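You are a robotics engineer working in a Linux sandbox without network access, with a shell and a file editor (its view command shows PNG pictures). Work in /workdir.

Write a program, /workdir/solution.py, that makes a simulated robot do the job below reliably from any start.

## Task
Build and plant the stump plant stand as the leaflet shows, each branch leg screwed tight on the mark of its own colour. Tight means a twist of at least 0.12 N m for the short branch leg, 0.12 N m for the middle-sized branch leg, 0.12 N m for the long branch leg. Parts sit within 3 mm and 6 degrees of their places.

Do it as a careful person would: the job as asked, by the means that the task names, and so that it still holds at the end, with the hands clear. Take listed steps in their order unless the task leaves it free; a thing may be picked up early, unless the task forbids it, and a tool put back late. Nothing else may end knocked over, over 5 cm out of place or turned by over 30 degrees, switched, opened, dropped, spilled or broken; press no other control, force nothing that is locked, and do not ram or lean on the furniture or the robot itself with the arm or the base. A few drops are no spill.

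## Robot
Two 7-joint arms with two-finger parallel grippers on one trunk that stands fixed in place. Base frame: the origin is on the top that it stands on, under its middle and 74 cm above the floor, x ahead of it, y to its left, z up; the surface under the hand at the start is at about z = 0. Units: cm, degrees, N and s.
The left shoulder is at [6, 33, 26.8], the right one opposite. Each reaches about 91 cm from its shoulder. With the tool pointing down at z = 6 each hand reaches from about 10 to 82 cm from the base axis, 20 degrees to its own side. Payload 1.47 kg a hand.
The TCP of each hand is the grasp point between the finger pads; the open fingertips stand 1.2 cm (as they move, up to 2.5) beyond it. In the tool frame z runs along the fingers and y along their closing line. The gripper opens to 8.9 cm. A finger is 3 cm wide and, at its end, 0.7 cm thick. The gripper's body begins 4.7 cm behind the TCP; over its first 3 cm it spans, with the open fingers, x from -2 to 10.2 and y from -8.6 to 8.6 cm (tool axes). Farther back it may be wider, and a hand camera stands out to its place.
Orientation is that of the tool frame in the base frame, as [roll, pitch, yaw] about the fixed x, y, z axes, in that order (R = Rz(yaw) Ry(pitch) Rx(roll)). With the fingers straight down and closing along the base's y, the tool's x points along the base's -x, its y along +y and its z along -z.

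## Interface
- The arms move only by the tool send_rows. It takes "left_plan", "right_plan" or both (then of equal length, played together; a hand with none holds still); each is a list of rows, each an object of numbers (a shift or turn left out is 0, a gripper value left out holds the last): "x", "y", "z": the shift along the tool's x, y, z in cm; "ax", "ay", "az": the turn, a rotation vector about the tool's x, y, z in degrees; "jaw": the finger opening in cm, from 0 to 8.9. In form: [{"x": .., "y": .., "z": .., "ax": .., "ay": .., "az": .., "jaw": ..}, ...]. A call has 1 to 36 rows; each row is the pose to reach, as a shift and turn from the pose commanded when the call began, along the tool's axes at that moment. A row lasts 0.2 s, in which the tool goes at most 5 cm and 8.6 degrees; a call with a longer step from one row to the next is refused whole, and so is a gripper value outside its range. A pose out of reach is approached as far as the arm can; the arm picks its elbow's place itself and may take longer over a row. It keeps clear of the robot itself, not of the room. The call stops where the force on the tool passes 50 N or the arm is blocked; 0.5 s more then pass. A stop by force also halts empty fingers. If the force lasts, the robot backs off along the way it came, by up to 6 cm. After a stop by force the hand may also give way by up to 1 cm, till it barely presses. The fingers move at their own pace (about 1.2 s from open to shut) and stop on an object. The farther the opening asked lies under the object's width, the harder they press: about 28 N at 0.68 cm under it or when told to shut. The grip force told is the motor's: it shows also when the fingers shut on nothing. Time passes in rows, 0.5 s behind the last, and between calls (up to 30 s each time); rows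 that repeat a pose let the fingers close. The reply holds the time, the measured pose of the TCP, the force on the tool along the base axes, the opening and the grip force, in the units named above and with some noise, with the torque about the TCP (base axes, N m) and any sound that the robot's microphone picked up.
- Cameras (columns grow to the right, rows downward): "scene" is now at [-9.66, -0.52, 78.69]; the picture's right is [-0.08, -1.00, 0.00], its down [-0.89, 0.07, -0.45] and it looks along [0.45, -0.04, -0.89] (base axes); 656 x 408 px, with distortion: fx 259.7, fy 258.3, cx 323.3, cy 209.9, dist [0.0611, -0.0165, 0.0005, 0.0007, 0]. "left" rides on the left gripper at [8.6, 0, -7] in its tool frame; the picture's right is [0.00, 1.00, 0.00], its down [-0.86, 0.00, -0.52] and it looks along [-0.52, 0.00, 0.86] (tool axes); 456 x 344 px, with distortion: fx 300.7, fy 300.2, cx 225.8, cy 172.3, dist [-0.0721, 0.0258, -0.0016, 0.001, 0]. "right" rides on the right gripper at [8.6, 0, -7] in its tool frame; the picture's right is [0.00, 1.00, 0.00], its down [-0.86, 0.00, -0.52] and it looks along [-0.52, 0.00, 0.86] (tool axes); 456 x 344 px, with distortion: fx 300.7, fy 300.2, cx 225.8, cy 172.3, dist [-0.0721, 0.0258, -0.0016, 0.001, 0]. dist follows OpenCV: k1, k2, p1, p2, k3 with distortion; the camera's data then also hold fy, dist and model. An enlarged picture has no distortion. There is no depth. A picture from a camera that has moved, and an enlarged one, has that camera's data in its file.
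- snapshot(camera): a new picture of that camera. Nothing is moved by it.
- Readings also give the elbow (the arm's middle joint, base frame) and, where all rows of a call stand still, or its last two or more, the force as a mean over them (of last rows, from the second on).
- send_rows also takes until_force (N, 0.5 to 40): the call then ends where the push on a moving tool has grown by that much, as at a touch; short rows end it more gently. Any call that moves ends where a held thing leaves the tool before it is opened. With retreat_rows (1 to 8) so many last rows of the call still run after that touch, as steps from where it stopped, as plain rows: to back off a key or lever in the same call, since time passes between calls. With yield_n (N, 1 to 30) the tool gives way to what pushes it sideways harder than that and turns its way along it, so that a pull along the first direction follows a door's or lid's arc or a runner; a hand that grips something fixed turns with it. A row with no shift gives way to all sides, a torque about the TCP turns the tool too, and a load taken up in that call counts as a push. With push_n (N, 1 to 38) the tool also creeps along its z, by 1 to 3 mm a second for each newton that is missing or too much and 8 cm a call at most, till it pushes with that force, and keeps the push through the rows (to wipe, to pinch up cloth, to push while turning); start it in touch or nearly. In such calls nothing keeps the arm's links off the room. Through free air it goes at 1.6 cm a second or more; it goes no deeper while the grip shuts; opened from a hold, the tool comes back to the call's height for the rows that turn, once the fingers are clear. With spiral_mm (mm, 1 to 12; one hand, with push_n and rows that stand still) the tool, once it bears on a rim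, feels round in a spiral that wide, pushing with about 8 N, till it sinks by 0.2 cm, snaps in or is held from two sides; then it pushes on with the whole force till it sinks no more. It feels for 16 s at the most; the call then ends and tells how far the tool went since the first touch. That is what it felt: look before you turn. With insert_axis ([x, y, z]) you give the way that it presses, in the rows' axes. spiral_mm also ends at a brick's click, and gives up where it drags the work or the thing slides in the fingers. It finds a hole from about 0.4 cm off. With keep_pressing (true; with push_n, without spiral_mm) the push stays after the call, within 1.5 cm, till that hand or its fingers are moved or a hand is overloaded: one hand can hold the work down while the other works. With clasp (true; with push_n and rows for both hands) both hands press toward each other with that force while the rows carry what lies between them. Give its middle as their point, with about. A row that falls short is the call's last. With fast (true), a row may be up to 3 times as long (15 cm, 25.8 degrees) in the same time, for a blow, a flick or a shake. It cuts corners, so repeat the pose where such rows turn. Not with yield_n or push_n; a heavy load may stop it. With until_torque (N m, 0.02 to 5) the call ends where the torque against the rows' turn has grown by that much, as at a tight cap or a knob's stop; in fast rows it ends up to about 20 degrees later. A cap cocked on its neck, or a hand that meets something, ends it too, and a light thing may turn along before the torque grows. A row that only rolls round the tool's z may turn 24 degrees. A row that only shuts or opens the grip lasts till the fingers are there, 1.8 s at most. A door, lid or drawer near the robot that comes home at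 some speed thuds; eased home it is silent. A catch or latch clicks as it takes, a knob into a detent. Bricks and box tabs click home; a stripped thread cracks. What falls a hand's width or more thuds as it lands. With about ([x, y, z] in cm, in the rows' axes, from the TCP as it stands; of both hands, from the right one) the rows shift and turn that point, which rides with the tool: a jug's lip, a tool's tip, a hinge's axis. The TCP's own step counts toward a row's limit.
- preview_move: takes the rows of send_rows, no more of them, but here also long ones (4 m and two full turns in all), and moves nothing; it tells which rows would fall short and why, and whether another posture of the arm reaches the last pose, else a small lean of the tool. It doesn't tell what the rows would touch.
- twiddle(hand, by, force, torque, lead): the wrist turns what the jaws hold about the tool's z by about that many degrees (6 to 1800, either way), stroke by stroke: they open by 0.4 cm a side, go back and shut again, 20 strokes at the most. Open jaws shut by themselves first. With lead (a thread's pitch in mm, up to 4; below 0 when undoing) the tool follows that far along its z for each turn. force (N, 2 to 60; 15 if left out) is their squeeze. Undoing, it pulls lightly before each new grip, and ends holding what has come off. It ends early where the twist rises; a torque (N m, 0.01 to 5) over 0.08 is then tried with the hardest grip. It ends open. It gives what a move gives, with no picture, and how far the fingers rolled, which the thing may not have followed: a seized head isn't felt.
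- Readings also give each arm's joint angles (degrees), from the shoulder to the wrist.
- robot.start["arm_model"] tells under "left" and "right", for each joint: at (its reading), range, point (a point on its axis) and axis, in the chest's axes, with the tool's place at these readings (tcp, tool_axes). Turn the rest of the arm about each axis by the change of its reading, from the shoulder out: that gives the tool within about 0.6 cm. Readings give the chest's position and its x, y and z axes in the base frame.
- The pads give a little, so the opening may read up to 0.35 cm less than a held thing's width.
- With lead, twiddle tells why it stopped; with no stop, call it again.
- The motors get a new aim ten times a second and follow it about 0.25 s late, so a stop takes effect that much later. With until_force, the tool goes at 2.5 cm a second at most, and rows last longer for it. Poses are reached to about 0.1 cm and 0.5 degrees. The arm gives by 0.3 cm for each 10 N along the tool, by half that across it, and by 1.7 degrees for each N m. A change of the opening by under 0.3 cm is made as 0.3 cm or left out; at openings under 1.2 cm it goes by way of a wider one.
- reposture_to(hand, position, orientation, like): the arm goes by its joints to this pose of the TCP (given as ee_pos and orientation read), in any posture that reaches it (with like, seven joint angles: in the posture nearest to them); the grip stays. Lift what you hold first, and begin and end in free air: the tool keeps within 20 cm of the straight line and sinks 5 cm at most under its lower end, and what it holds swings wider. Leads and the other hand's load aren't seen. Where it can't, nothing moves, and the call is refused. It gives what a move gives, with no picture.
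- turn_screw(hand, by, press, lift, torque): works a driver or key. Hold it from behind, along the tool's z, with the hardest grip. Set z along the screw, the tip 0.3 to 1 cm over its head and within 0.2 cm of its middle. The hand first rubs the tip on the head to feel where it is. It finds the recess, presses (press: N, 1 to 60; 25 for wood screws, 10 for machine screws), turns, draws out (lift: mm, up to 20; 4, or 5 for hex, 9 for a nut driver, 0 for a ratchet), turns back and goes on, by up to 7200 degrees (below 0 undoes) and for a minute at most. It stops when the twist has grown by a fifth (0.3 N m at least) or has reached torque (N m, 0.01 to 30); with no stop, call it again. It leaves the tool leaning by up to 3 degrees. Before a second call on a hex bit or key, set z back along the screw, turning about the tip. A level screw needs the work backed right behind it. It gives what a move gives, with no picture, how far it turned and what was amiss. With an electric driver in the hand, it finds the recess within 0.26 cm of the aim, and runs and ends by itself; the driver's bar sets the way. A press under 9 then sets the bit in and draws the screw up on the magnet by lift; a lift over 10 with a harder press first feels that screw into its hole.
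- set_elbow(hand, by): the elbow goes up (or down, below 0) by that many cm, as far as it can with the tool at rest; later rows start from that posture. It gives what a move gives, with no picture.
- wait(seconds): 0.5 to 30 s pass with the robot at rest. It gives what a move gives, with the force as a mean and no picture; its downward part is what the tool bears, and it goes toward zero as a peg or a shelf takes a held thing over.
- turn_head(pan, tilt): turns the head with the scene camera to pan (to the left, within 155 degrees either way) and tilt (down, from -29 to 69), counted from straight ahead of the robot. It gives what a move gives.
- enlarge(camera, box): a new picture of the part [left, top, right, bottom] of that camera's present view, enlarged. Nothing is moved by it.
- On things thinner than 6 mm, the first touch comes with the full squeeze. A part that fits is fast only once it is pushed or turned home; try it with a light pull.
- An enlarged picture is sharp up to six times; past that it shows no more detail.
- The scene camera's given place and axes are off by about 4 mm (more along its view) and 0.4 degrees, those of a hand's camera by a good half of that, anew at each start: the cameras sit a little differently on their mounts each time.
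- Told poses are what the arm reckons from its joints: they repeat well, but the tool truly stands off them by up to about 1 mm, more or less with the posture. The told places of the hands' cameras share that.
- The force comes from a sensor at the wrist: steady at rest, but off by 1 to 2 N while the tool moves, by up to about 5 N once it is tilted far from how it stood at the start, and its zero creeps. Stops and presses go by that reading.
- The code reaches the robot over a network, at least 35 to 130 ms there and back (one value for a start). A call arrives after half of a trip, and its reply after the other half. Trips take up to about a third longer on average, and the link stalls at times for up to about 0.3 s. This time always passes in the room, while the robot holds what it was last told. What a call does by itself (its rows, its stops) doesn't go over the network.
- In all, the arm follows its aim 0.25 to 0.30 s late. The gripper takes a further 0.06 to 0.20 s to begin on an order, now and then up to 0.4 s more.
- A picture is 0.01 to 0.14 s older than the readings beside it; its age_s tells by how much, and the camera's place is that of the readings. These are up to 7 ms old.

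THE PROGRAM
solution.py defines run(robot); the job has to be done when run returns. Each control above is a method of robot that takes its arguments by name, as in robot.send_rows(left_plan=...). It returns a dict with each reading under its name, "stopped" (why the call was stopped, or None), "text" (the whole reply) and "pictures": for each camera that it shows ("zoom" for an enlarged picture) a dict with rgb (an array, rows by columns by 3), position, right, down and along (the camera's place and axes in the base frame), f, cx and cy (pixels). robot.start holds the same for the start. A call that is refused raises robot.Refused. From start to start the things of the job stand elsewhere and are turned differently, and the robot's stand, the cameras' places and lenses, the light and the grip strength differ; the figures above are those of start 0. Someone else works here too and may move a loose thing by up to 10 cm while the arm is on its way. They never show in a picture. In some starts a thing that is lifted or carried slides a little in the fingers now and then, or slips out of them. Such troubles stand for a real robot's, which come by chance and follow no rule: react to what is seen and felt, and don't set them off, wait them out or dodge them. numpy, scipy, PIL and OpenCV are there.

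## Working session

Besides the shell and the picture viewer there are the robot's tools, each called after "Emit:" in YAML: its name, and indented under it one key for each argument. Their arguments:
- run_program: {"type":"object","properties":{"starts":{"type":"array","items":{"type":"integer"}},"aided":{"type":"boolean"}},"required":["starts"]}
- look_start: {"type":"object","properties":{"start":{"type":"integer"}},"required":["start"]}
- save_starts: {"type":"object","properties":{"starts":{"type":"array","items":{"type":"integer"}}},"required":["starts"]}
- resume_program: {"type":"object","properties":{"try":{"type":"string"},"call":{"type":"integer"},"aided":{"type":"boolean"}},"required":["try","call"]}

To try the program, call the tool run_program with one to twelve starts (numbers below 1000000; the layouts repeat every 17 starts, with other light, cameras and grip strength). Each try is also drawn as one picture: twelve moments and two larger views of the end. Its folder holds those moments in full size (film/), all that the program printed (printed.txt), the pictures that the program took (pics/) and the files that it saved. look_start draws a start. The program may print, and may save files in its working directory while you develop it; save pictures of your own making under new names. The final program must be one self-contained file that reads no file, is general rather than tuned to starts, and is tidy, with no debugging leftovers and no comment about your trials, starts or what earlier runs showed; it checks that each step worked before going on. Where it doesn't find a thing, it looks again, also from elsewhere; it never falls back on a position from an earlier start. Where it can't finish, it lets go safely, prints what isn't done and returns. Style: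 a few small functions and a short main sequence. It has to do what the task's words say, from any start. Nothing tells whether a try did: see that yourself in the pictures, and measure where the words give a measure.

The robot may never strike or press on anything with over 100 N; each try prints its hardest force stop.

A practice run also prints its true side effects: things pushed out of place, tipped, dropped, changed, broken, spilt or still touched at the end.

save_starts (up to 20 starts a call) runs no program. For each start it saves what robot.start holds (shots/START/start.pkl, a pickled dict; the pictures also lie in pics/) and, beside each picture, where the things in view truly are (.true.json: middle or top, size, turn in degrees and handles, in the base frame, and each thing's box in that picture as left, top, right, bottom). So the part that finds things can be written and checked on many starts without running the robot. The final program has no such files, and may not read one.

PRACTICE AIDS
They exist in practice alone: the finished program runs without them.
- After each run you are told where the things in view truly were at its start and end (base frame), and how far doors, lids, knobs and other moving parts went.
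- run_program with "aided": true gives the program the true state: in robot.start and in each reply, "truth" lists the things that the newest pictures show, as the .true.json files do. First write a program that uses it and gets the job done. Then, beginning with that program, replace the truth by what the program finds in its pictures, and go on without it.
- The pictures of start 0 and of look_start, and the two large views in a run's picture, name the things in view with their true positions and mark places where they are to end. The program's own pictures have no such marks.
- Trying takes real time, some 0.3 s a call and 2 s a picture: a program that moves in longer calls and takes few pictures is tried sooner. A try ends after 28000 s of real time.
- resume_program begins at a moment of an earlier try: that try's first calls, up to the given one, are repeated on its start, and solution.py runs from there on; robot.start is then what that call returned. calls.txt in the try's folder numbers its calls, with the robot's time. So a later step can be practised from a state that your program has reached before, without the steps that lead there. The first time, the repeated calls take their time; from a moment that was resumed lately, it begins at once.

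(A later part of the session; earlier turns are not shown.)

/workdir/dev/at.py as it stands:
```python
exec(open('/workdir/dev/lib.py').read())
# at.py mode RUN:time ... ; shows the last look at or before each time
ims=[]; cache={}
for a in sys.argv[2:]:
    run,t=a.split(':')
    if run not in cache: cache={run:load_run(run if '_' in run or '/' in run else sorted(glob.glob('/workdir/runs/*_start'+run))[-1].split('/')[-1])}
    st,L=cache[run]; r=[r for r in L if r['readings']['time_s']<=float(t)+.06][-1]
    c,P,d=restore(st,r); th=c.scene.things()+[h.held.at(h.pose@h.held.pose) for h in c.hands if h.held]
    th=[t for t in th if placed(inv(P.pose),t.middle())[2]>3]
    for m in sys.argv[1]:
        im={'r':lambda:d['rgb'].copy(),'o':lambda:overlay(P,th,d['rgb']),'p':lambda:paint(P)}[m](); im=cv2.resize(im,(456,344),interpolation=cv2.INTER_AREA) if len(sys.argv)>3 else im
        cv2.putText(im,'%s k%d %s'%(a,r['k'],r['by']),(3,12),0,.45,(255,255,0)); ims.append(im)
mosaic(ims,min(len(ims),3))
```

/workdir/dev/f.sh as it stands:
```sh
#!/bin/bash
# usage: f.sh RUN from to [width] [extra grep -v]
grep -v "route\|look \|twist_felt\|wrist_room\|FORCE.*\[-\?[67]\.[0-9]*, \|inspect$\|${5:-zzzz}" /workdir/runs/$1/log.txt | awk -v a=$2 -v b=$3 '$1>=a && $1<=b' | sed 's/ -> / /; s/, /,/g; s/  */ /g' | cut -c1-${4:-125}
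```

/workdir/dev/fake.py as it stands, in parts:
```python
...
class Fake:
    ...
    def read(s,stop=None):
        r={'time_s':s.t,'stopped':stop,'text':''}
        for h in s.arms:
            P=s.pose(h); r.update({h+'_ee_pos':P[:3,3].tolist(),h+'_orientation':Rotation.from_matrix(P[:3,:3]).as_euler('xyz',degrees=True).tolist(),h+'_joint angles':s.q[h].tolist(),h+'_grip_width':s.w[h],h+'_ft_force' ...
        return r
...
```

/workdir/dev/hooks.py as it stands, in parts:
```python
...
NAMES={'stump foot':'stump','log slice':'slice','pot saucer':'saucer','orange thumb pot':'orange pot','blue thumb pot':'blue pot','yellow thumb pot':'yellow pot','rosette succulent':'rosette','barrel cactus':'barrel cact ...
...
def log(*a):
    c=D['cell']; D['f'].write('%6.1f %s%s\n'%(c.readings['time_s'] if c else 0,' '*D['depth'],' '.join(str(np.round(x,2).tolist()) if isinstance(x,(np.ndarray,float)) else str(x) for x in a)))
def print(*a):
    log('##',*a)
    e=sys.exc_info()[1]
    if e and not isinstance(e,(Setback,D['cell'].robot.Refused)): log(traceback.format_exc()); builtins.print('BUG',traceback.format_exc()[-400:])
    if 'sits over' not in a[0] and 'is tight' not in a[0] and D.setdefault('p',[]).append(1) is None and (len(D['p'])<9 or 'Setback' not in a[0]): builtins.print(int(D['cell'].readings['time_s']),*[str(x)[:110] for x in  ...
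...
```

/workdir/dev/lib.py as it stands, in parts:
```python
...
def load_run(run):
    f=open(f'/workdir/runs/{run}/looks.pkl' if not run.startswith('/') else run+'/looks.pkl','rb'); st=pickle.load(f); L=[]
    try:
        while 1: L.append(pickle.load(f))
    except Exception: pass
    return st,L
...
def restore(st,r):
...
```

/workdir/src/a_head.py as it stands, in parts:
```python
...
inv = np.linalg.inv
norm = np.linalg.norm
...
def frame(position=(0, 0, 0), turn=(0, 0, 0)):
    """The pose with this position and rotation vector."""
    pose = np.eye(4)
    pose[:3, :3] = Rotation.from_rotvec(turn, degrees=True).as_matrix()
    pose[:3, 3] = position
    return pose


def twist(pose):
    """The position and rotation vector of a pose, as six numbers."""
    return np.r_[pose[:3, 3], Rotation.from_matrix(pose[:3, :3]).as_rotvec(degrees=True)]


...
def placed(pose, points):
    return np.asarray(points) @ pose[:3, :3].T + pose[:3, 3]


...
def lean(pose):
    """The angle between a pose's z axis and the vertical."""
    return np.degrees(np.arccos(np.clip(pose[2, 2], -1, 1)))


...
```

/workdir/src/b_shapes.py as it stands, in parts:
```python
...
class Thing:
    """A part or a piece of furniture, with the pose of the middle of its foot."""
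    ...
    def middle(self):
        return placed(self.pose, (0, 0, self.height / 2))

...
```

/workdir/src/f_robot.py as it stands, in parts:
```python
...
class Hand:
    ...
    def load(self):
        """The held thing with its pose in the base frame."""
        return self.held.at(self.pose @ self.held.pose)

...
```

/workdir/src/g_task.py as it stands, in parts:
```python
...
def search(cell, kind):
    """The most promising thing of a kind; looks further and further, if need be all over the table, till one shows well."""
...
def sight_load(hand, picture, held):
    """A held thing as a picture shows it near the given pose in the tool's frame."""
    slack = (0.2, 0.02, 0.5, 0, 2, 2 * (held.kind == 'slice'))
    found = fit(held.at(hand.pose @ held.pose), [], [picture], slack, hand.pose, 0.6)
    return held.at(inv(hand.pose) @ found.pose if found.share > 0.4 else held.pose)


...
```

```bash
cd /workdir && X="peer\|follow_leaf\|locate_stand\|survey\|admit\|review"; echo 54; dev/f.sh 029_start54 655 760 130 "$X" | head -32; echo 55; dev/f.sh 029_start55 870 1040 130 "$X" | head -48
```

```text
54
 657.9 scrutinise saucer 0.76 [53,-46] z0.6 
 657.9 lose saucer 0.80 [53,-46] examine
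 666.5 close_on seeming [-0.25,-0.02,0.6] [-2.61,0.0] 
 667.8 pick_up w 5.11
 667.8 mount right red 2
 669.9 load moved [-0.11,-0.02,0.19] [1.45,-0.0] w 5.11 
 677.1 touch_down 0.69 off [-0.0,-0.0] [0.8,1.1,0.0]
 677.1 sink False [-0.0,-0.0,0.69] [0.8,1.1,0.0]
 678.3 ## Setback: the saucer did not find its seat.
 678.3 mount right red 2
 679.4 load moved [-0.1,-0.0,0.21] [4.11,0.0] w 5.08 
 685.2 touch_down 0.64 off [0.04,-0.02] [0.6,1.0,0.1]
 685.2 sink False [0.04,-0.02,0.64] [0.6,1.0,0.1]
 686.5 ## Setback: the saucer did not find its seat.
 686.5 mount right red 2
 687.6 load moved [-0.1,-0.01,0.18] [3.84,0.0] w 5.08 
 693.5 touch_down 0.63 off [-0.0,0.05] [0.6,0.9,-0.3]
 693.5 sink False [-0.0,0.05,0.63] [0.6,0.9,-0.3]
 694.7 ## Setback: the saucer did not find its seat.
 701.2 load moved [-0.15,-0.0,0.29] [4.99,0.0] w 5.08 
 708.6 touch_down 0.7 off [-0.03,-0.0] [0.3,0.1,0.1]
 711.0 release saucer 0.60 [33,-48] z0.7 tilt 0
 728.6 seat red 1 False trust 0.56 [0.0,-0.05,-6.38] 
 733.7 seat red 1 True trust 0.69 [0.01,0.03,-4.53] 
 735.8 seat yellow 1 True trust 0.74 [0.08,0.09,-0.99] 
 739.7 seat blue 1 True trust 0.69 [-0.01,-0.02,0.27] 
 739.7 pick_up saucer 0.73 [67,-27] right cost 1.4 tilt -0 w 6.6
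 748.2 scrutinise saucer 0.86 [66,-27] 
 758.7 close_on seeming [-0.12,-0.01,0.2] [-0.87,0.0] 
55
 873.8 scrutinise blue pot 0.86 [65,16] 
 882.2 close_on seeming [-0.02,0.01,0.13] [1.48,-0.0] 
 883.6 pick_up w 4.6
 883.6 mount left yellow 3
 885.3 load moved [-0.38,0.02,0.05] [-2.85,-0.0] w 4.65 ADOPT [-0.37,-0.0] 
 893.3 touch_down 0.52 off [0.01,0.05] [0.7,0.2,0.7]
 893.3 sink False [0.01,0.05,0.52] [0.7,0.2,0.7]
 894.6 ## Setback: the blue pot did not find its seat.
 894.6 mount left yellow 3
 896.1 load moved [-0.38,-0.03,0.5] [-3.35,-0.0] w 4.65 
 904.8 touch_down 0.56 off [0.1,0.03] [1.1,-0.5,0.7]
 904.8 sink False [0.1,0.03,0.56] [1.1,-0.5,0.7]
 906.0 ## Setback: the blue pot did not find its seat.
 906.0 mount left yellow 3
 907.9 load moved [-0.41,0.02,0.44] [-3.06,-0.0] w 4.65 
 915.1 touch_down 0.54 off [0.1,0.05] [1.1,0.2,0.7]
 915.1 sink False [0.1,0.05,0.54] [1.1,0.2,0.7]
 916.3 ## Setback: the blue pot did not find its seat.
 920.8 load moved [-0.46,-0.03,0.45] [-3.41,-0.0] w 4.65 
 929.3 touch_down 0.55 off [0.02,0.01] [0.2,-0.8,0.7]
 931.7 release blue pot 0.60 [45,-23] z0.5 tilt -0
 948.1 under red 1 True trust 0.93 [-0.01,0.03,3.02] 
 948.1 seat red 3 True trust 0.81 [0.17,0.11,0.0] 
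 955.0 under yellow 1 True trust 0.93 [0.03,0.01,0.74] 
 955.0 seat yellow 2 True trust 0.76 [-0.01,0.14,-0.0] 
 958.9 under blue 1 True trust 0.9 [-0.01,0.02,-2.45] 
 958.9 seat blue 2 True trust 0.77 [-0.05,0.02,0.0] 
 958.9 pick_up blue pot 0.60 [45,-23] left cost 1.9 tilt -0 w 6.2
 962.0 scrutinise blue pot 0.81 [45,-23] 
 972.2 close_on seeming [0.1,-0.01,0.06] [1.96,-0.0] 
 973.8 pick_up w 4.65
 973.8 mount left yellow 3
 978.5 load moved [0.04,-0.01,0.33] [-0.44,-0.0] w 4.65 ADOPT [0.38,-0.0] 
 987.4 touch_down -0.17 off [-0.03,-0.06] [0.2,-0.2,1.0]
 987.4 sink True [-0.03,-0.06,-0.17] [0.2,-0.2,1.0]
 991.1 release blue pot 0.60 [49,1] z12.6 tilt 0
 991.1 seat yellow 3 False trust 0.71 [-0.12,-0.18,-0.0] 
 991.1 seat yellow 3 False trust 0.75 [-0.14,-0.14,0.0] 
 991.1 unmount yellow 3
 991.1 ## Setback: the blue pot does not sit in its place.
 991.1 pick_up blue pot 0.77 [49,1] z12.8 left cost 2.9 tilt -0 w 6.2
 993.2 propped blue pot 0.78 [49,1] z12.8 => blue pot 0.80 [49,1] z12.6
 993.2 scrutinise blue pot 0.78 [49,1] z12.8 
1004.8 close_on seeming [-0.02,-0.02,0.09] [1.7,0.0] 
1006.2 pick_up w 4.65
1006.2 mount left yellow 3
1009.4 load moved [-0.08,-0.02,0.03] [-0.13,-0.0] w 4.65 
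1018.9 touch_down -0.02 off [0.07,0.02] [-0.1,-0.4,0.9]
```

```bash
cd /workdir && cat > /tmp/t60.py <<'E'
import re,glob,numpy as np
for run in sorted(glob.glob('/workdir/runs/02[69]_start*')):
    L=open(run+'/log.txt').read().split('\n'); out=[]; layer=None; ad=0; td=None; mv=None
    for l in L:
        m=re.search(r' mount \w+ (\w+) (\d)',l)
        if m: layer=int(m[2]); ad=0
        m=re.search(r'load moved \[([^]]*)\]',l)
        if m: mv=eval(m[1])
        m=re.search(r'ADOPT \[(\S+),',l)
        if m: ad=float(m[1])
        m=re.search(r'touch_down -> (\S+)',l)
        if m: td=float(m[1])
        m=re.search(r'sink -> (\w+) \[(\S+), (\S+), (\S+)\]',l)
        if m and float(l.split()[0])<2000: print(run[-11:],l.split()[0],layer,ad,td,float(m[4]),m[1],mv[0],mv[2])
E
python3 /tmp/t60.py > /tmp/td.txt; python3 - <<'E'
import numpy as np
R=[l.split() for l in open('/tmp/td.txt')]
for layer in range(5):
    r=[x for x in R if int(x[2])==layer and abs(float(x[3]))<.01]
    td=np.array([float(x[4]) for x in r]); en=np.array([float(x[5]) for x in r])
    print(layer,len(r),'touch',np.sort(td).round(2).tolist()); print('    end',np.percentile(en,[0,5,50,95,100]).round(2))
for x in R:
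    if abs(float(x[3]))>.01: print(*x)
E
```

```text
0 73 touch [0.3, 0.38, 0.38, 0.38, 0.38, 0.39, 0.4, 0.4, 0.4, 0.4, 0.4, 0.4, 0.4, 0.4, 0.41, 0.41, 0.41, 0.41, 0.41, 0.41, 0.41, 0.42, 0.42, 0.42, 0.42, 0.42, 0.42, 0.42, 0.42, 0.42, 0.43, 0.43, 0.43, 0.43, 0.44, 0.44, 0.44, 0.46, 0.46, 0.48, 0.5, 0.61, 0.67, 0.67, 0.7, 0.7, 0.71, 0.72, 0.73, 0.73, 0.74, 0.75, 0.76, 0.76, 0.77, 0.78, 0.78, 0.78, 0.78, 0.79, 0.79, 0.79, 0.79, 0.79, 0.8, 0.8, 0.81, 0.81, 0.81, 0.81, 0.85, 0.88, 0.89]
    end [0.28 0.38 0.42 0.58 0.79]
1 64 touch [-0.26, -0.11, -0.07, -0.06, -0.06, -0.05, -0.04, -0.04, -0.04, -0.03, -0.03, -0.03, -0.03, -0.02, -0.02, -0.02, -0.02, -0.02, -0.02, -0.02, -0.01, -0.01, -0.01, 0.01, 0.01, 0.01, 0.02, 0.05, 0.06, 0.07, 0.13, 0.23, 0.51, 0.52, 0.55, 0.64, 0.68, 0.71, 0.71, 0.72, 0.72, 0.73, 0.76, 0.76, 0.78, 0.78, 0.78, 0.79, 0.8, 0.8, 0.8, 0.81, 0.81, 0.81, 0.82, 0.83, 0.84, 0.84, 0.86, 0.88, 0.93, 0.95, 0.95, 0.99]
    end [-0.26 -0.08 -0.02  0.07  0.23]
2 72 touch [-0.11, -0.1, -0.09, -0.07, -0.06, -0.05, -0.05, -0.05, -0.05, -0.04, -0.04, -0.04, -0.04, -0.03, -0.03, -0.03, -0.03, -0.03, -0.03, -0.03, -0.03, -0.03, -0.03, -0.02, -0.02, -0.02, -0.02, -0.02, -0.02, -0.02, -0.02, -0.02, -0.02, -0.02, -0.02, -0.02, -0.02, -0.01, -0.01, -0.01, -0.01, -0.01, -0.01, -0.01, -0.0, 0.0, -0.0, -0.0, 0.0, 0.0, 0.01, 0.02, 0.02, 0.04, 0.04, 0.04, 0.04, 0.04, 0.05, 0.07, 0.09, 0.11, 0.12, 0.15, 0.15, 0.2, 0.58, 0.63, 0.64, 0.69, 0.7, 0.74]
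    end [-0.11 -0.06 -0.02  0.63  0.74]
3 80 touch [-0.5, -0.2, -0.17, -0.09, -0.08, -0.08, -0.08, -0.07, -0.07, -0.06, -0.06, -0.06, -0.06, -0.06, -0.06, -0.06, -0.06, -0.05, -0.05, -0.05, -0.05, -0.05, -0.04, -0.04, -0.04, -0.04, -0.04, -0.04, -0.03, -0.03, -0.03, -0.03, -0.03, -0.03, -0.03, -0.03, -0.02, -0.02, -0.02, -0.02, -0.02, -0.02, -0.02, -0.02, -0.02, -0.02, -0.02, -0.02, -0.01, -0.01, -0.01, -0.01, -0.01, -0.01, -0.01, -0.01, -0.01, -0.0, 0.0, 0.0, -0.0, 0.0, 0.0, 0.01, 0.01, 0.01, 0.01, 0.01, 0.02, 0.02, 0.02, 0.02, 0.03, 0.04, 0.05, 0.06, 0.11, 0.14, 0.54, 0.56]
    end [-0.5  -0.08 -0.02  0.06  0.56]
4 65 touch [-0.17, -0.16, -0.16, -0.14, -0.13, -0.12, -0.12, -0.12, -0.12, -0.11, -0.11, -0.11, -0.11, -0.11, -0.11, -0.11, -0.11, -0.11, -0.11, -0.11, -0.1, -0.1, -0.1, -0.1, -0.1, -0.1, -0.1, -0.09, -0.09, -0.09, -0.09, -0.09, -0.09, -0.08, -0.08, -0.08, -0.08, -0.08, -0.08, -0.08, -0.08, -0.08, -0.08, -0.08, -0.07, -0.07, -0.07, -0.07, -0.07, -0.07, -0.06, -0.06, -0.06, -0.06, -0.05, -0.05, -0.04, -0.04, -0.03, -0.03, -0.03, -0.0, -0.0, 0.02, 0.36]
    end [-0.17 -0.14 -0.09 -0.01  0.36]
026_start36 1086.3 1 -0.16 0.95 0.12 True -0.11 -0.05
026_start37 473.6 0 0.15 0.63 0.27 True 0.09 0.05
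026_start40 616.8 1 0.19 -0.19 -0.19 True -0.05 0.24
026_start43 599.2 1 0.16 0.58 -0.19 True 0.12 0.03
026_start48 778.3 2 -0.17 0.12 0.12 True 0.0 -0.17
026_start48 937.2 3 0.29 -0.13 -0.13 True 0.08 0.2
029_start49 674.7 1 -0.15 0.76 0.1 True -0.03 -0.12
029_start49 1190.9 4 0.24 -0.33 -0.33 True -0.06 0.32
029_start50 802.8 1 -0.17 1.16 0.16 True -0.2 0.03
029_start50 943.0 2 0.32 -0.08 -0.08 True 0.02 0.3
029_start55 671.9 1 0.18 -0.06 -0.06 True 0.04 0.13
029_start55 893.3 3 -0.37 0.52 0.52 False -0.38 0.05
029_start55 987.4 3 0.38 -0.17 -0.17 True 0.04 0.33
029_start57 488.1 0 -0.21 1.02 0.62 False -0.14 -0.04
029_start60 704.4 2 0.36 -0.01 -0.01 True -0.13 0.5
```

```bash
cd /workdir && cat > /tmp/t61.py <<'E'
exec(open('/workdir/dev/lib.py').read())
out=[]
runs=sorted(glob.glob('/workdir/runs/02[168]_start*'))[int(sys.argv[1])::2]
for run in runs:
    st,L=load_run(run); first=None
    for r in L:
        if not any(r['held']) or r['camera']=='scene': first=None; continue
        k,pose=[x for x in r['held'] if x][0]; side=r['camera']; R=r['readings']
        T=frame(R[side+'_ee_pos'],Rotation.from_euler('xyz',R[side+'_orientation'],degrees=True).as_rotvec(degrees=True))
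        mid=Thing(k,T@pose).middle(); c=[t for t in R.get('truth') or [] if NAMES.get(t['name'])==k and norm(np.array(t['centre'])-mid)<2]
        if not c or lean(T@pose)>10 or lean(T)<170: 
            if r['by']=='close_on': first=None
            continue
        loc=placed(inv(T),c[0]['centre'])
        if r['by']=='close_on' or first is None: first=(r,loc,c[0]['tilt'])
        else: out.append((run[-11:],k,R['time_s'],loc-first[1],c[0]['tilt'],first[0],r,{a:b for a,b in st.items() if a!='pictures'}|{'pictures':{a:dict(b,rgb=b['rgb'][:,:,:0]) for a,b in st['pictures'].items()}}))
pickle.dump(out,open('/tmp/slides%s.pkl'%sys.argv[1],'wb'))
print(len(out),np.std([o[3] for o in out],0))
for o in out:
    if norm(o[3])>.17: print(*o[:3],o[3].round(2),o[4])
E
(python3 /tmp/t61.py 0 > /tmp/a0.txt &  python3 /tmp/t61.py 1 > /tmp/a1.txt; wait); cat /tmp/a0.txt /tmp/a1.txt
```

```text
181 [0.05548804 0.0567862  0.06026043]
026_start34 slice 162.6 [0.   0.   0.18] 0
026_start36 saucer 1222.3 [-0.2  -0.07 -0.02] 0
026_start38 middle leg 274.5 [0.09 0.02 0.15] 0
026_start38 slice 496.5 [-0.19  0.17 -0.02] 0
/028_start0 blue pot 291.6 [-0.07  0.09  0.43] 1
/028_start0 barrel cactus 829.8 [ 0.03  0.1  -0.2 ] 2
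/028_start2 slice 391.1 [-0.17 -0.1  -0.01] 0
198 [0.05081123 0.05077151 0.06915247]
026_start37 middle leg 464.2 [ 0.02 -0.13  0.11] 0
026_start37 column cactus 2300.8 [-0.11 -0.    0.35] 0
026_start46 short leg 165.5 [0.22 0.04 0.04] 0
026_start48 orange pot 927.1 [0.01 0.06 0.21] 0
/028_start1 slice 734.8 [0.12 0.12 0.03] 0
/028_start1 rosette 809.0 [ 0.05  0.17 -0.04] 0
028_start13 yellow pot 352.8 [ 0.01 -0.13 -0.15] 0
/028_start6 column cactus 158.2 [0.   0.02 0.47] 1
/028_start6 column cactus 163.6 [0.03 0.07 0.41] 1
```

```bash
cd /workdir && python3 dev/at.py ro 029_start55:882.2 029_start55:885.3 029_start55:920.8 029_start55:972.2 029_start55:978.5 029_start55:991.1 && python3 - <<'E'
import cv2,numpy as np
m=cv2.imread('/tmp/m.png'); T=[m[344*(i//3):344*(i//3+1),456*(i%3):456*(i%3+1)] for i in range(12)]
cv2.imwrite('/tmp/m.png',np.vstack([np.hstack([T[2*i] for i in range(3)]),np.hstack([T[2*i] for i in range(3,6)])]))
E
```

```text
(no output)
```

View /tmp/m.png

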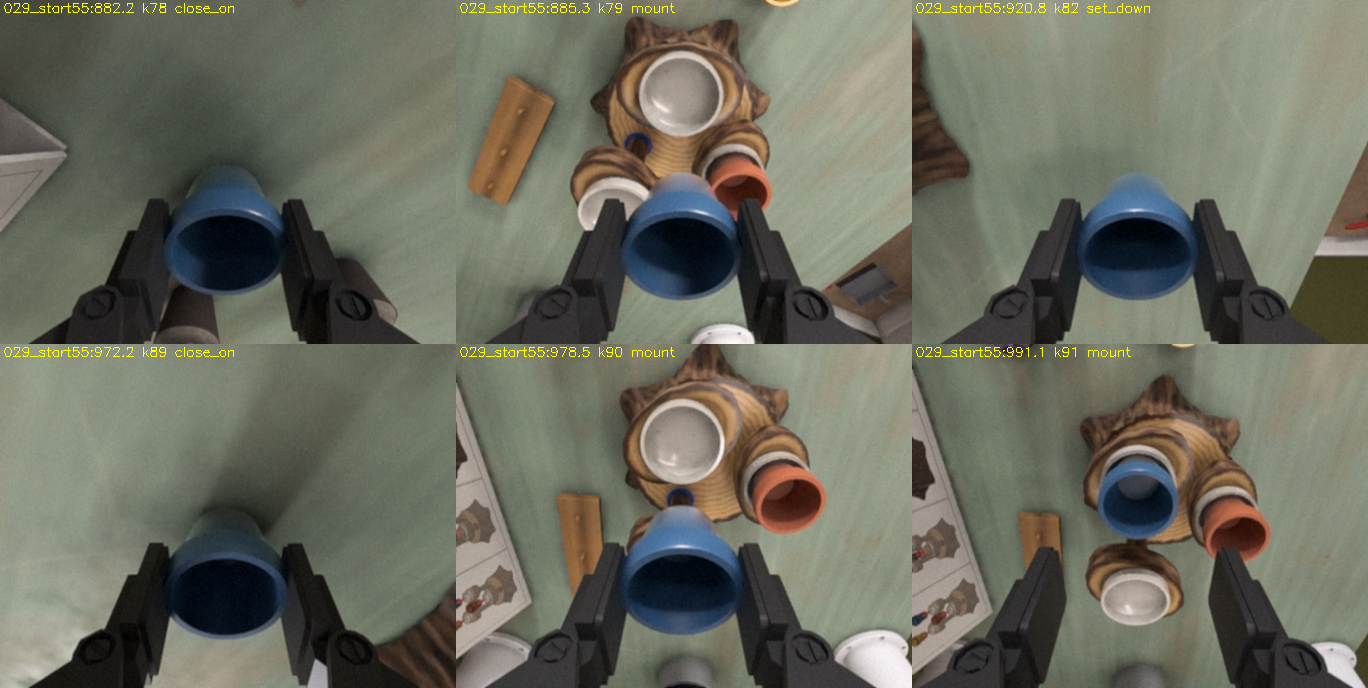

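```bash
cd /workdir && X="peer\|follow_leaf\|locate_stand\|survey\|admit\|review"; echo 52; dev/f.sh 029_start52 60 260 130 "$X" | head -30; for s in 49 50 51 52 53 54 55 56 58 59 60; do echo -n "$s: "; grep "seat \w* 3" runs/029_start$s/log.txt | awk '{printf "%d %s %s %s%s | ",$1,substr($3,1,1),substr($5,1,1),$8,$9}'; echo; done
```

```text
52
 63.9 calibrate [0.01,-0.11,0.16,0.11,-0.05,0.01] 
 63.9 pick_up saucer 0.85 [47,-1] left cost 2.3 tilt -0 w 6.6
 85.9 scrutinise saucer 0.87 [47,-1] 
 98.2 ## Setback: the fingers missed the saucer.
 105.6 pick_up saucer 0.73 [41,-4] left cost 3.2 tilt -0 w 6.6
 118.9 scrutinise saucer 0.87 [42,-4] 
 127.5 close_on seeming [-0.15,0.01,0.16] [-1.02,0.0] 
 128.9 pick_up w 5.11
 131.4 load moved [-0.05,0.03,0.1] [-0.69,-0.0] w 5.11 
 140.7 touch_down 0.03 off [0.04,0.01] [-0.1,0.2,0.6]
 144.0 release saucer 0.60 [46,-5] tilt -0
 144.0 shove short leg 0.59 [40,5] L90
 144.0 ## Setback: no hand can get at the short leg.
 173.4 shove short leg 0.60 [41,4] L90
 173.4 ## Setback: no hand can get at the short leg.
 207.6 scrutinise short leg 0.66 [40,5] L90 
 244.0 scrutinise short leg 0.75 [40,4] L90 z1.2 
49: 957 r F [-0.03,0.19, | 957 r F [-0.08,0.21, | 1004 r T [-0.01,0.08, | 1037 y T [0.03,-0.03, | 1163 b T [-0.1,0.08, | 
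50: 982 r F [0.01,0.18, | 982 r T [0.01,0.13, | 1015 y T [0.09,-0.07, | 1045 b T [-0.07,-0.01, | 
51: 804 r T [0.02,-0.08, | 833 y F [-0.04,0.18, | 833 y T [0.01,0.02, | 864 b T [0.07,-0.05, | 
52: 988 r T [-0.1,0.08, | 1019 y T [0.13,0.05, | 1052 b F [-0.03,-0.5, | 1052 b F [0.04,-0.24, | 1081 b T [-0.03,-0.03, | 
53: 919 r T [0.01,0.09, | 949 y T [0.05,0.04, | 980 b T [-0.06,0.01, | 
54: 893 r T [0.07,-0.07, | 923 y T [-0.03,-0.03, | 986 b T [-0.01,0.0, | 
55: 866 r T [0.06,0.08, | 948 r T [0.17,0.11, | 991 y F [-0.12,-0.18, | 991 y F [-0.14,-0.14, | 1022 y T [-0.08,-0.13, | 1053 b T [-0.13,0.04, | 
56: 806 r T [-0.01,0.12, | 837 y F [0.08,0.26, | 837 y T [0.06,-0.03, | 868 b T [-0.03,-0.07, | 
58: 754 r T [0.03,0.03, | 786 y T [0.05,0.05, | 817 b T [0.06,-0.03, | 
59: 859 r T [0.05,-0.08, | 890 y T [-0.03,-0.13, | 917 b F [0.1,-0.24, | 917 b F [0.26,-0.34, | 945 b F [0.17,-0.05, | 945 b F [0.28,-0.26, | 973 b T [-0.08,-0.02, | 
60: 768 r T [-0.05,0.09, | 828 y T [0.0,-0.02, | 854 b T [0.0,0.0, | 
```

```bash
cd /workdir && cat > /tmp/t62.py <<'E'
exec(open('/workdir/dev/lib.py').read())
S=pickle.load(open('/tmp/slides%s.pkl'%sys.argv[1],'rb')); res=[]
st0=load_run('029_start51')[0]
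for run,k,t,d,tilt,r0,r1,st in S:
    st=dict(st); 
    try:
        c,P,_=restore(st,r0); h=[h for h in c.hands if h.held][0]; held=h.held; a=sight_load(h,P,held)
        c,P,_=restore(st,r1); h=[h for h in c.hands if h.held][0]; b=sight_load(h,P,a)
    except Exception as e: print(e); continue
    row=[]
    for z in (0,a.height/2):
        pa,pb=placed(a.pose,(0,0,z)),placed(b.pose,(0,0,z)); sight=pb-h.camera[:3,3]; sh=pb-pa; row+=[sh[0]-sh[2]*sight[0]/sight[2],sh[2]]
    res.append((run,k,t,d,row,twist(b.pose@inv(a.pose))[4]))
pickle.dump(res,open('/tmp/sl_res%s.pkl'%sys.argv[1],'wb'))
E
sed -i "s/dict(b,rgb=b\['rgb'\]\[:,:,:0\])/dict(b,rgb=b['rgb'][:,:,:0])/" /tmp/t61.py
sed -i "s/    st=dict(st); /    st=dict(st,pictures={a:dict(b,rgb=np.zeros((8,8,3),np.uint8)) for a,b in st['pictures'].items()})/" /tmp/t62.py
(OMP_NUM_THREADS=1 python3 /tmp/t62.py 0 > /tmp/a0.txt &  OMP_NUM_THREADS=1 python3 /tmp/t62.py 1 > /tmp/a1.txt; wait); cat /tmp/a0.txt /tmp/a1.txt | head -5
python3 - <<'E'
import pickle,numpy as np
R=pickle.load(open('/tmp/sl_res0.pkl','rb'))+pickle.load(open('/tmp/sl_res1.pkl','rb'))
G={}
for r in R: G.setdefault(r[1].split()[-1] if 'cactus' not in r[1] else r[1],[]).append(r)
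for k,v in G.items():
    X=np.array([r[4]+[r[5]] for r in v if np.linalg.norm(r[3])<.14]); print('%-14s'%k,len(X),'med',np.median(X,0).round(2),'p90',np.percentile(abs(X),90,axis=0).round(2),'max',abs(X).max(0).round(2))
for r in R:
    if abs(r[4][0])>.13 or np.linalg.norm(r[3])>.19: print(r[0],r[1],r[2],'true',r[3].round(2),'foot/mid',np.round(r[4],2),round(r[5],1))
E
```

```text
slice          71 med [-0.01  0.03 -0.01  0.03 -0.17] p90 [0.09 0.09 0.1  0.09 0.6 ] max [0.2  0.23 0.19 0.23 1.69]
leg            53 med [-0.01 -0.02 -0.   -0.02 -0.17] p90 [0.1  0.11 0.1  0.11 0.85] max [0.17 0.23 0.18 0.23 1.78]
saucer         74 med [-0.02  0.05 -0.01  0.05 -0.3 ] p90 [0.12 0.13 0.12 0.13 1.3 ] max [0.18 0.32 0.17 0.32 3.64]
pot            68 med [-0.04  0.04 -0.02  0.04 -0.26] p90 [0.11 0.13 0.08 0.13 1.06] max [0.22 0.46 0.16 0.46 1.43]
rosette        25 med [-0.02  0.09  0.01  0.09 -0.1 ] p90 [0.09 0.26 0.07 0.26 1.57] max [0.12 0.38 0.09 0.38 3.06]
barrel cactus  25 med [-0.04 -0.03 -0.02 -0.03 -0.57] p90 [0.1  0.09 0.05 0.09 1.18] max [0.14 0.19 0.08 0.18 2.34]
column cactus  29 med [-0.03 -0.01 -0.01 -0.01 -0.19] p90 [0.07 0.13 0.06 0.12 0.98] max [0.11 0.17 0.09 0.17 1.16]
026_start34 middle leg 693.0 true [ 0.01 -0.02 -0.  ] foot/mid [-0.13  0.01 -0.15  0.01] 0.4
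026_start34 middle leg 720.4 true [0.   0.03 0.03] foot/mid [-0.17 -0.   -0.18 -0.  ] 0.2
026_start34 saucer 1631.6 true [ 0.02 -0.03  0.03] foot/mid [-0.17  0.32 -0.17  0.32] 1.2
026_start36 short leg 131.3 true [0.09 0.03 0.01] foot/mid [0.13 0.17 0.12 0.17] 1.2
026_start36 slice 1076.3 true [-0.13 -0.03  0.03] foot/mid [-0.15 -0.05 -0.16 -0.05] 0.1
026_start36 saucer 1222.3 true [-0.2  -0.07 -0.02] foot/mid [-0.13 -0.05 -0.12 -0.05] -1.1
026_start38 slice 496.5 true [-0.19  0.17 -0.02] foot/mid [-0.06 -0.09 -0.05 -0.09] -1.1
026_start40 slice 607.0 true [-0.02  0.07  0.04] foot/mid [0.2  0.23 0.19 0.23] 1.7
026_start43 slice 587.8 true [ 0.03 -0.07  0.04] foot/mid [ 0.13 -0.01  0.14 -0.01] -0.6
026_start43 orange pot 776.2 true [ 0.07 -0.   -0.  ] foot/mid [-0.16  0.07 -0.1   0.07] -1.4
026_start43 barrel cactus 930.9 true [-0.13  0.04 -0.03] foot/mid [-0.14 -0.19 -0.04 -0.18] -2.3
026_start47 slice 581.7 true [-0.02 -0.02  0.  ] foot/mid [-0.16  0.06 -0.15  0.06] -0.6
/028_start0 blue pot 291.6 true [-0.07  0.09  0.43] foot/mid [0.24 0.5  0.33 0.5 ] -0.5
/028_start0 saucer 427.2 true [ 0.03  0.04 -0.  ] foot/mid [-0.13 -0.12 -0.09 -0.12] -3.6
/028_start0 barrel cactus 829.8 true [ 0.03  0.1  -0.2 ] foot/mid [-0.16 -0.31 -0.17 -0.31] -0.9
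/028_start2 slice 391.1 true [-0.17 -0.1  -0.01] foot/mid [-0.19 -0.01 -0.19 -0.01] 0.1
021_start31 saucer 705.5 true [ 0.12 -0.08 -0.  ] foot/mid [0.33 0.76 0.32 0.75] 4.6
026_start37 column cactus 2300.8 true [-0.11 -0.    0.35] foot/mid [0.13 0.37 0.22 0.37] -0.0
026_start46 short leg 165.5 true [0.22 0.04 0.04] foot/mid [ 0.06 -0.13  0.08 -0.13] -1.3
026_start46 barrel cactus 1130.5 true [-0.01 -0.01  0.02] foot/mid [-0.13 -0.05 -0.08 -0.04] -1.0
026_start48 saucer 769.6 true [ 0.02 -0.02 -0.02] foot/mid [-0.18 -0.13 -0.15 -0.13] -2.7
026_start48 orange pot 927.1 true [0.01 0.06 0.21] foot/mid [0.21 0.14 0.23 0.14] -0.1
/028_start1 saucer 834.9 true [-0.06  0.02 -0.04] foot/mid [-0.15 -0.13 -0.13 -0.13] -2.1
028_start13 saucer 132.2 true [ 0.06 -0.04 -0.12] foot/mid [-0.13 -0.16 -0.14 -0.16] -0.1
028_start13 yellow pot 352.8 true [ 0.01 -0.13 -0.15] foot/mid [-0.12 -0.2  -0.16 -0.2 ] 0.2
/028_start4 blue pot 203.9 true [-0.07  0.06  0.07] foot/mid [-0.17  0.13 -0.1   0.13] -1.3
/028_start4 blue pot 206.6 true [-0.02  0.05  0.04] foot/mid [-0.22  0.15 -0.15  0.14] -1.4
/028_start6 column cactus 158.2 true [0.   0.02 0.47] foot/mid [0.31 0.44 0.44 0.44] -0.6
/028_start6 column cactus 163.6 true [0.03 0.07 0.41] foot/mid [0.29 0.46 0.38 0.46] 0.1
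```

```bash
cd /workdir && X="peer\|follow_leaf\|survey\|admit\|review\|under"; echo 59; dev/f.sh 029_start59 890 975 130 "$X" | head -40; echo 52;  dev/f.sh 029_start52 1019 1082 130 "$X"; python3 dev/at.py o 029_start59:908 029_start59:917.9 029_start59:945.9 029_start52:1043 029_start52:1052.9 029_start49:957.9
```

```text
59
 890.0 release blue pot 0.60 [34,1] z12.8 tilt 0
 890.0 seat yellow 3 True trust 0.78 [-0.03,-0.13,0.0] 
 890.0 locate_stand True [37.77,3.72,-177.2] 
 890.0 ## The blue pot sits over the yellow mark.
 890.0 pick_up yellow pot 0.77 [10,6] right cost 1.7 tilt -0 w 6.2
 892.5 scrutinise yellow pot 0.93 [10,6] 
 902.5 close_on seeming [0.08,-0.01,0.18] [1.17,-0.0] 
 903.9 pick_up w 4.76
 903.9 mount right blue 3
 905.6 load moved [-0.0,-0.01,0.01] [-0.01,0.0] w 4.76 
 905.6 locate_stand True [37.91,3.86,-175.53] 
 913.6 touch_down 0.01 off [0.08,0.01] [-0.3,0.2,1.0]
 913.6 sink True [0.08,0.01,0.01] [-0.3,0.2,1.0]
 917.2 release yellow pot 0.60 [43,2] z15.4 tilt -0
 917.2 seat blue 3 False trust 0.92 [0.1,-0.24,-0.0] 
 917.2 locate_stand True [37.84,3.8,-176.84] 
 917.2 seat blue 3 False trust 0.89 [0.26,-0.34,0.0] 
 917.2 unmount blue 3
 917.2 ## Setback: the yellow pot does not sit in its place.
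 917.2 pick_up yellow pot 0.84 [43,2] z15.4 right cost 1.5 tilt -0 w 6.2
 920.7 propped yellow pot 0.84 [43,2] z15.4 => yellow pot 0.92 [43,2] z15.1
 920.7 scrutinise yellow pot 0.92 [43,2] z15.1 
 930.3 close_on seeming [0.01,-0.01,-0.06] [-0.5,0.0] 
 931.7 pick_up w 4.73
 931.7 mount right blue 3
 932.9 load moved [0.04,0.01,-0.03] [-0.03,0.0] w 4.73 
 932.9 locate_stand True [37.92,3.71,-176.52] 
 941.7 touch_down -0.2 off [-0.05,0.07] [-0.4,0.2,1.0]
 941.7 sink True [-0.05,0.07,-0.2] [-0.4,0.2,1.0]
 945.3 release yellow pot 0.60 [42,2] z15.2 tilt 2
 945.3 seat blue 3 False trust 0.9 [0.17,-0.05,0.0] 
 945.3 locate_stand True [37.84,3.77,-177.3] 
 945.3 seat blue 3 False trust 0.85 [0.28,-0.26,0.0] 
 945.3 unmount blue 3
 945.3 ## Setback: the yellow pot does not sit in its place.
 945.3 pick_up yellow pot 0.86 [43,2] z15.4 right cost 2.2 tilt -0 w 6.2
 948.4 propped yellow pot 0.78 [43,2] z15.4 => yellow pot 0.75 [43,2] z15.2
 948.4 scrutinise yellow pot 0.78 [43,2] z15.4 
 958.9 close_on seeming [0.02,0.01,0.16] [1.39,0.0] 
 960.3 pick_up w 4.69
52
1019.9 release blue pot 0.60 [40,-17] z12.7 tilt 0
1019.9 seat yellow 3 True trust 0.66 [0.13,0.05,0.0] 
1019.9 locate_stand True [35.15,-17.31,-25.59] 
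1019.9 ## The blue pot sits over the yellow mark.
1019.9 pick_up yellow pot 0.96 [66,-38] right cost 0.9 tilt -0 w 6.2
1023.4 scrutinise yellow pot 0.80 [66,-38] 
1034.4 close_on seeming [-0.01,-0.03,0.08] [1.2,-0.0] 
1035.8 pick_up w 4.75
1035.8 mount right blue 3
1039.3 load moved [0.02,0.02,0.06] [0.01,0.0] w 4.75 
1039.3 locate_stand True [35.13,-17.3,-25.57] 
1049.0 touch_down -0.0 off [-0.01,0.04] [1.0,-0.2,0.8]
1049.0 sink True [-0.01,0.04,-0.0] [1.0,-0.2,0.8]
1052.7 release yellow pot 0.60 [32,-13] z15.4 tilt -0
1052.7 seat blue 3 False trust 0.51 [-0.03,-0.5,0.0] 
1052.7 locate_stand True [35.1,-17.29,-25.52] 
1052.7 seat blue 3 False trust 0.67 [0.04,-0.24,-0.0] 
1052.7 unmount blue 3
1052.7 ## Setback: the yellow pot does not sit in its place.
1052.7 pick_up yellow pot 0.72 [32,-13] z15.4 right cost 1.1 tilt -0 w 6.2
1054.8 propped yellow pot 0.73 [32,-13] z15.4 => yellow pot 0.73 [32,-13] z15.2
1054.8 scrutinise yellow pot 0.73 [32,-13] z15.4 
1064.6 close_on seeming [-0.03,0.01,0.2] [1.58,-0.0] 
1066.0 pick_up w 4.81
1066.0 mount right blue 3
1068.2 load moved [-0.04,0.02,0.07] [-0.81,0.0] w 4.81 
1068.2 locate_stand True [35.13,-17.31,-25.19] 
1077.5 touch_down 0.11 off [0.07,0.03] [1.2,-0.2,0.4]
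1077.5 sink True [0.07,0.03,0.11] [1.2,-0.2,0.4]
1081.7 release yellow pot 0.60 [32,-13] z15.5 tilt 0
1081.7 seat blue 3 True trust 0.83 [-0.03,-0.03,-0.0] 
1081.7 locate_stand True [35.14,-17.27,-25.56] 
1081.7 ## The yellow pot sits over the blue mark.
```

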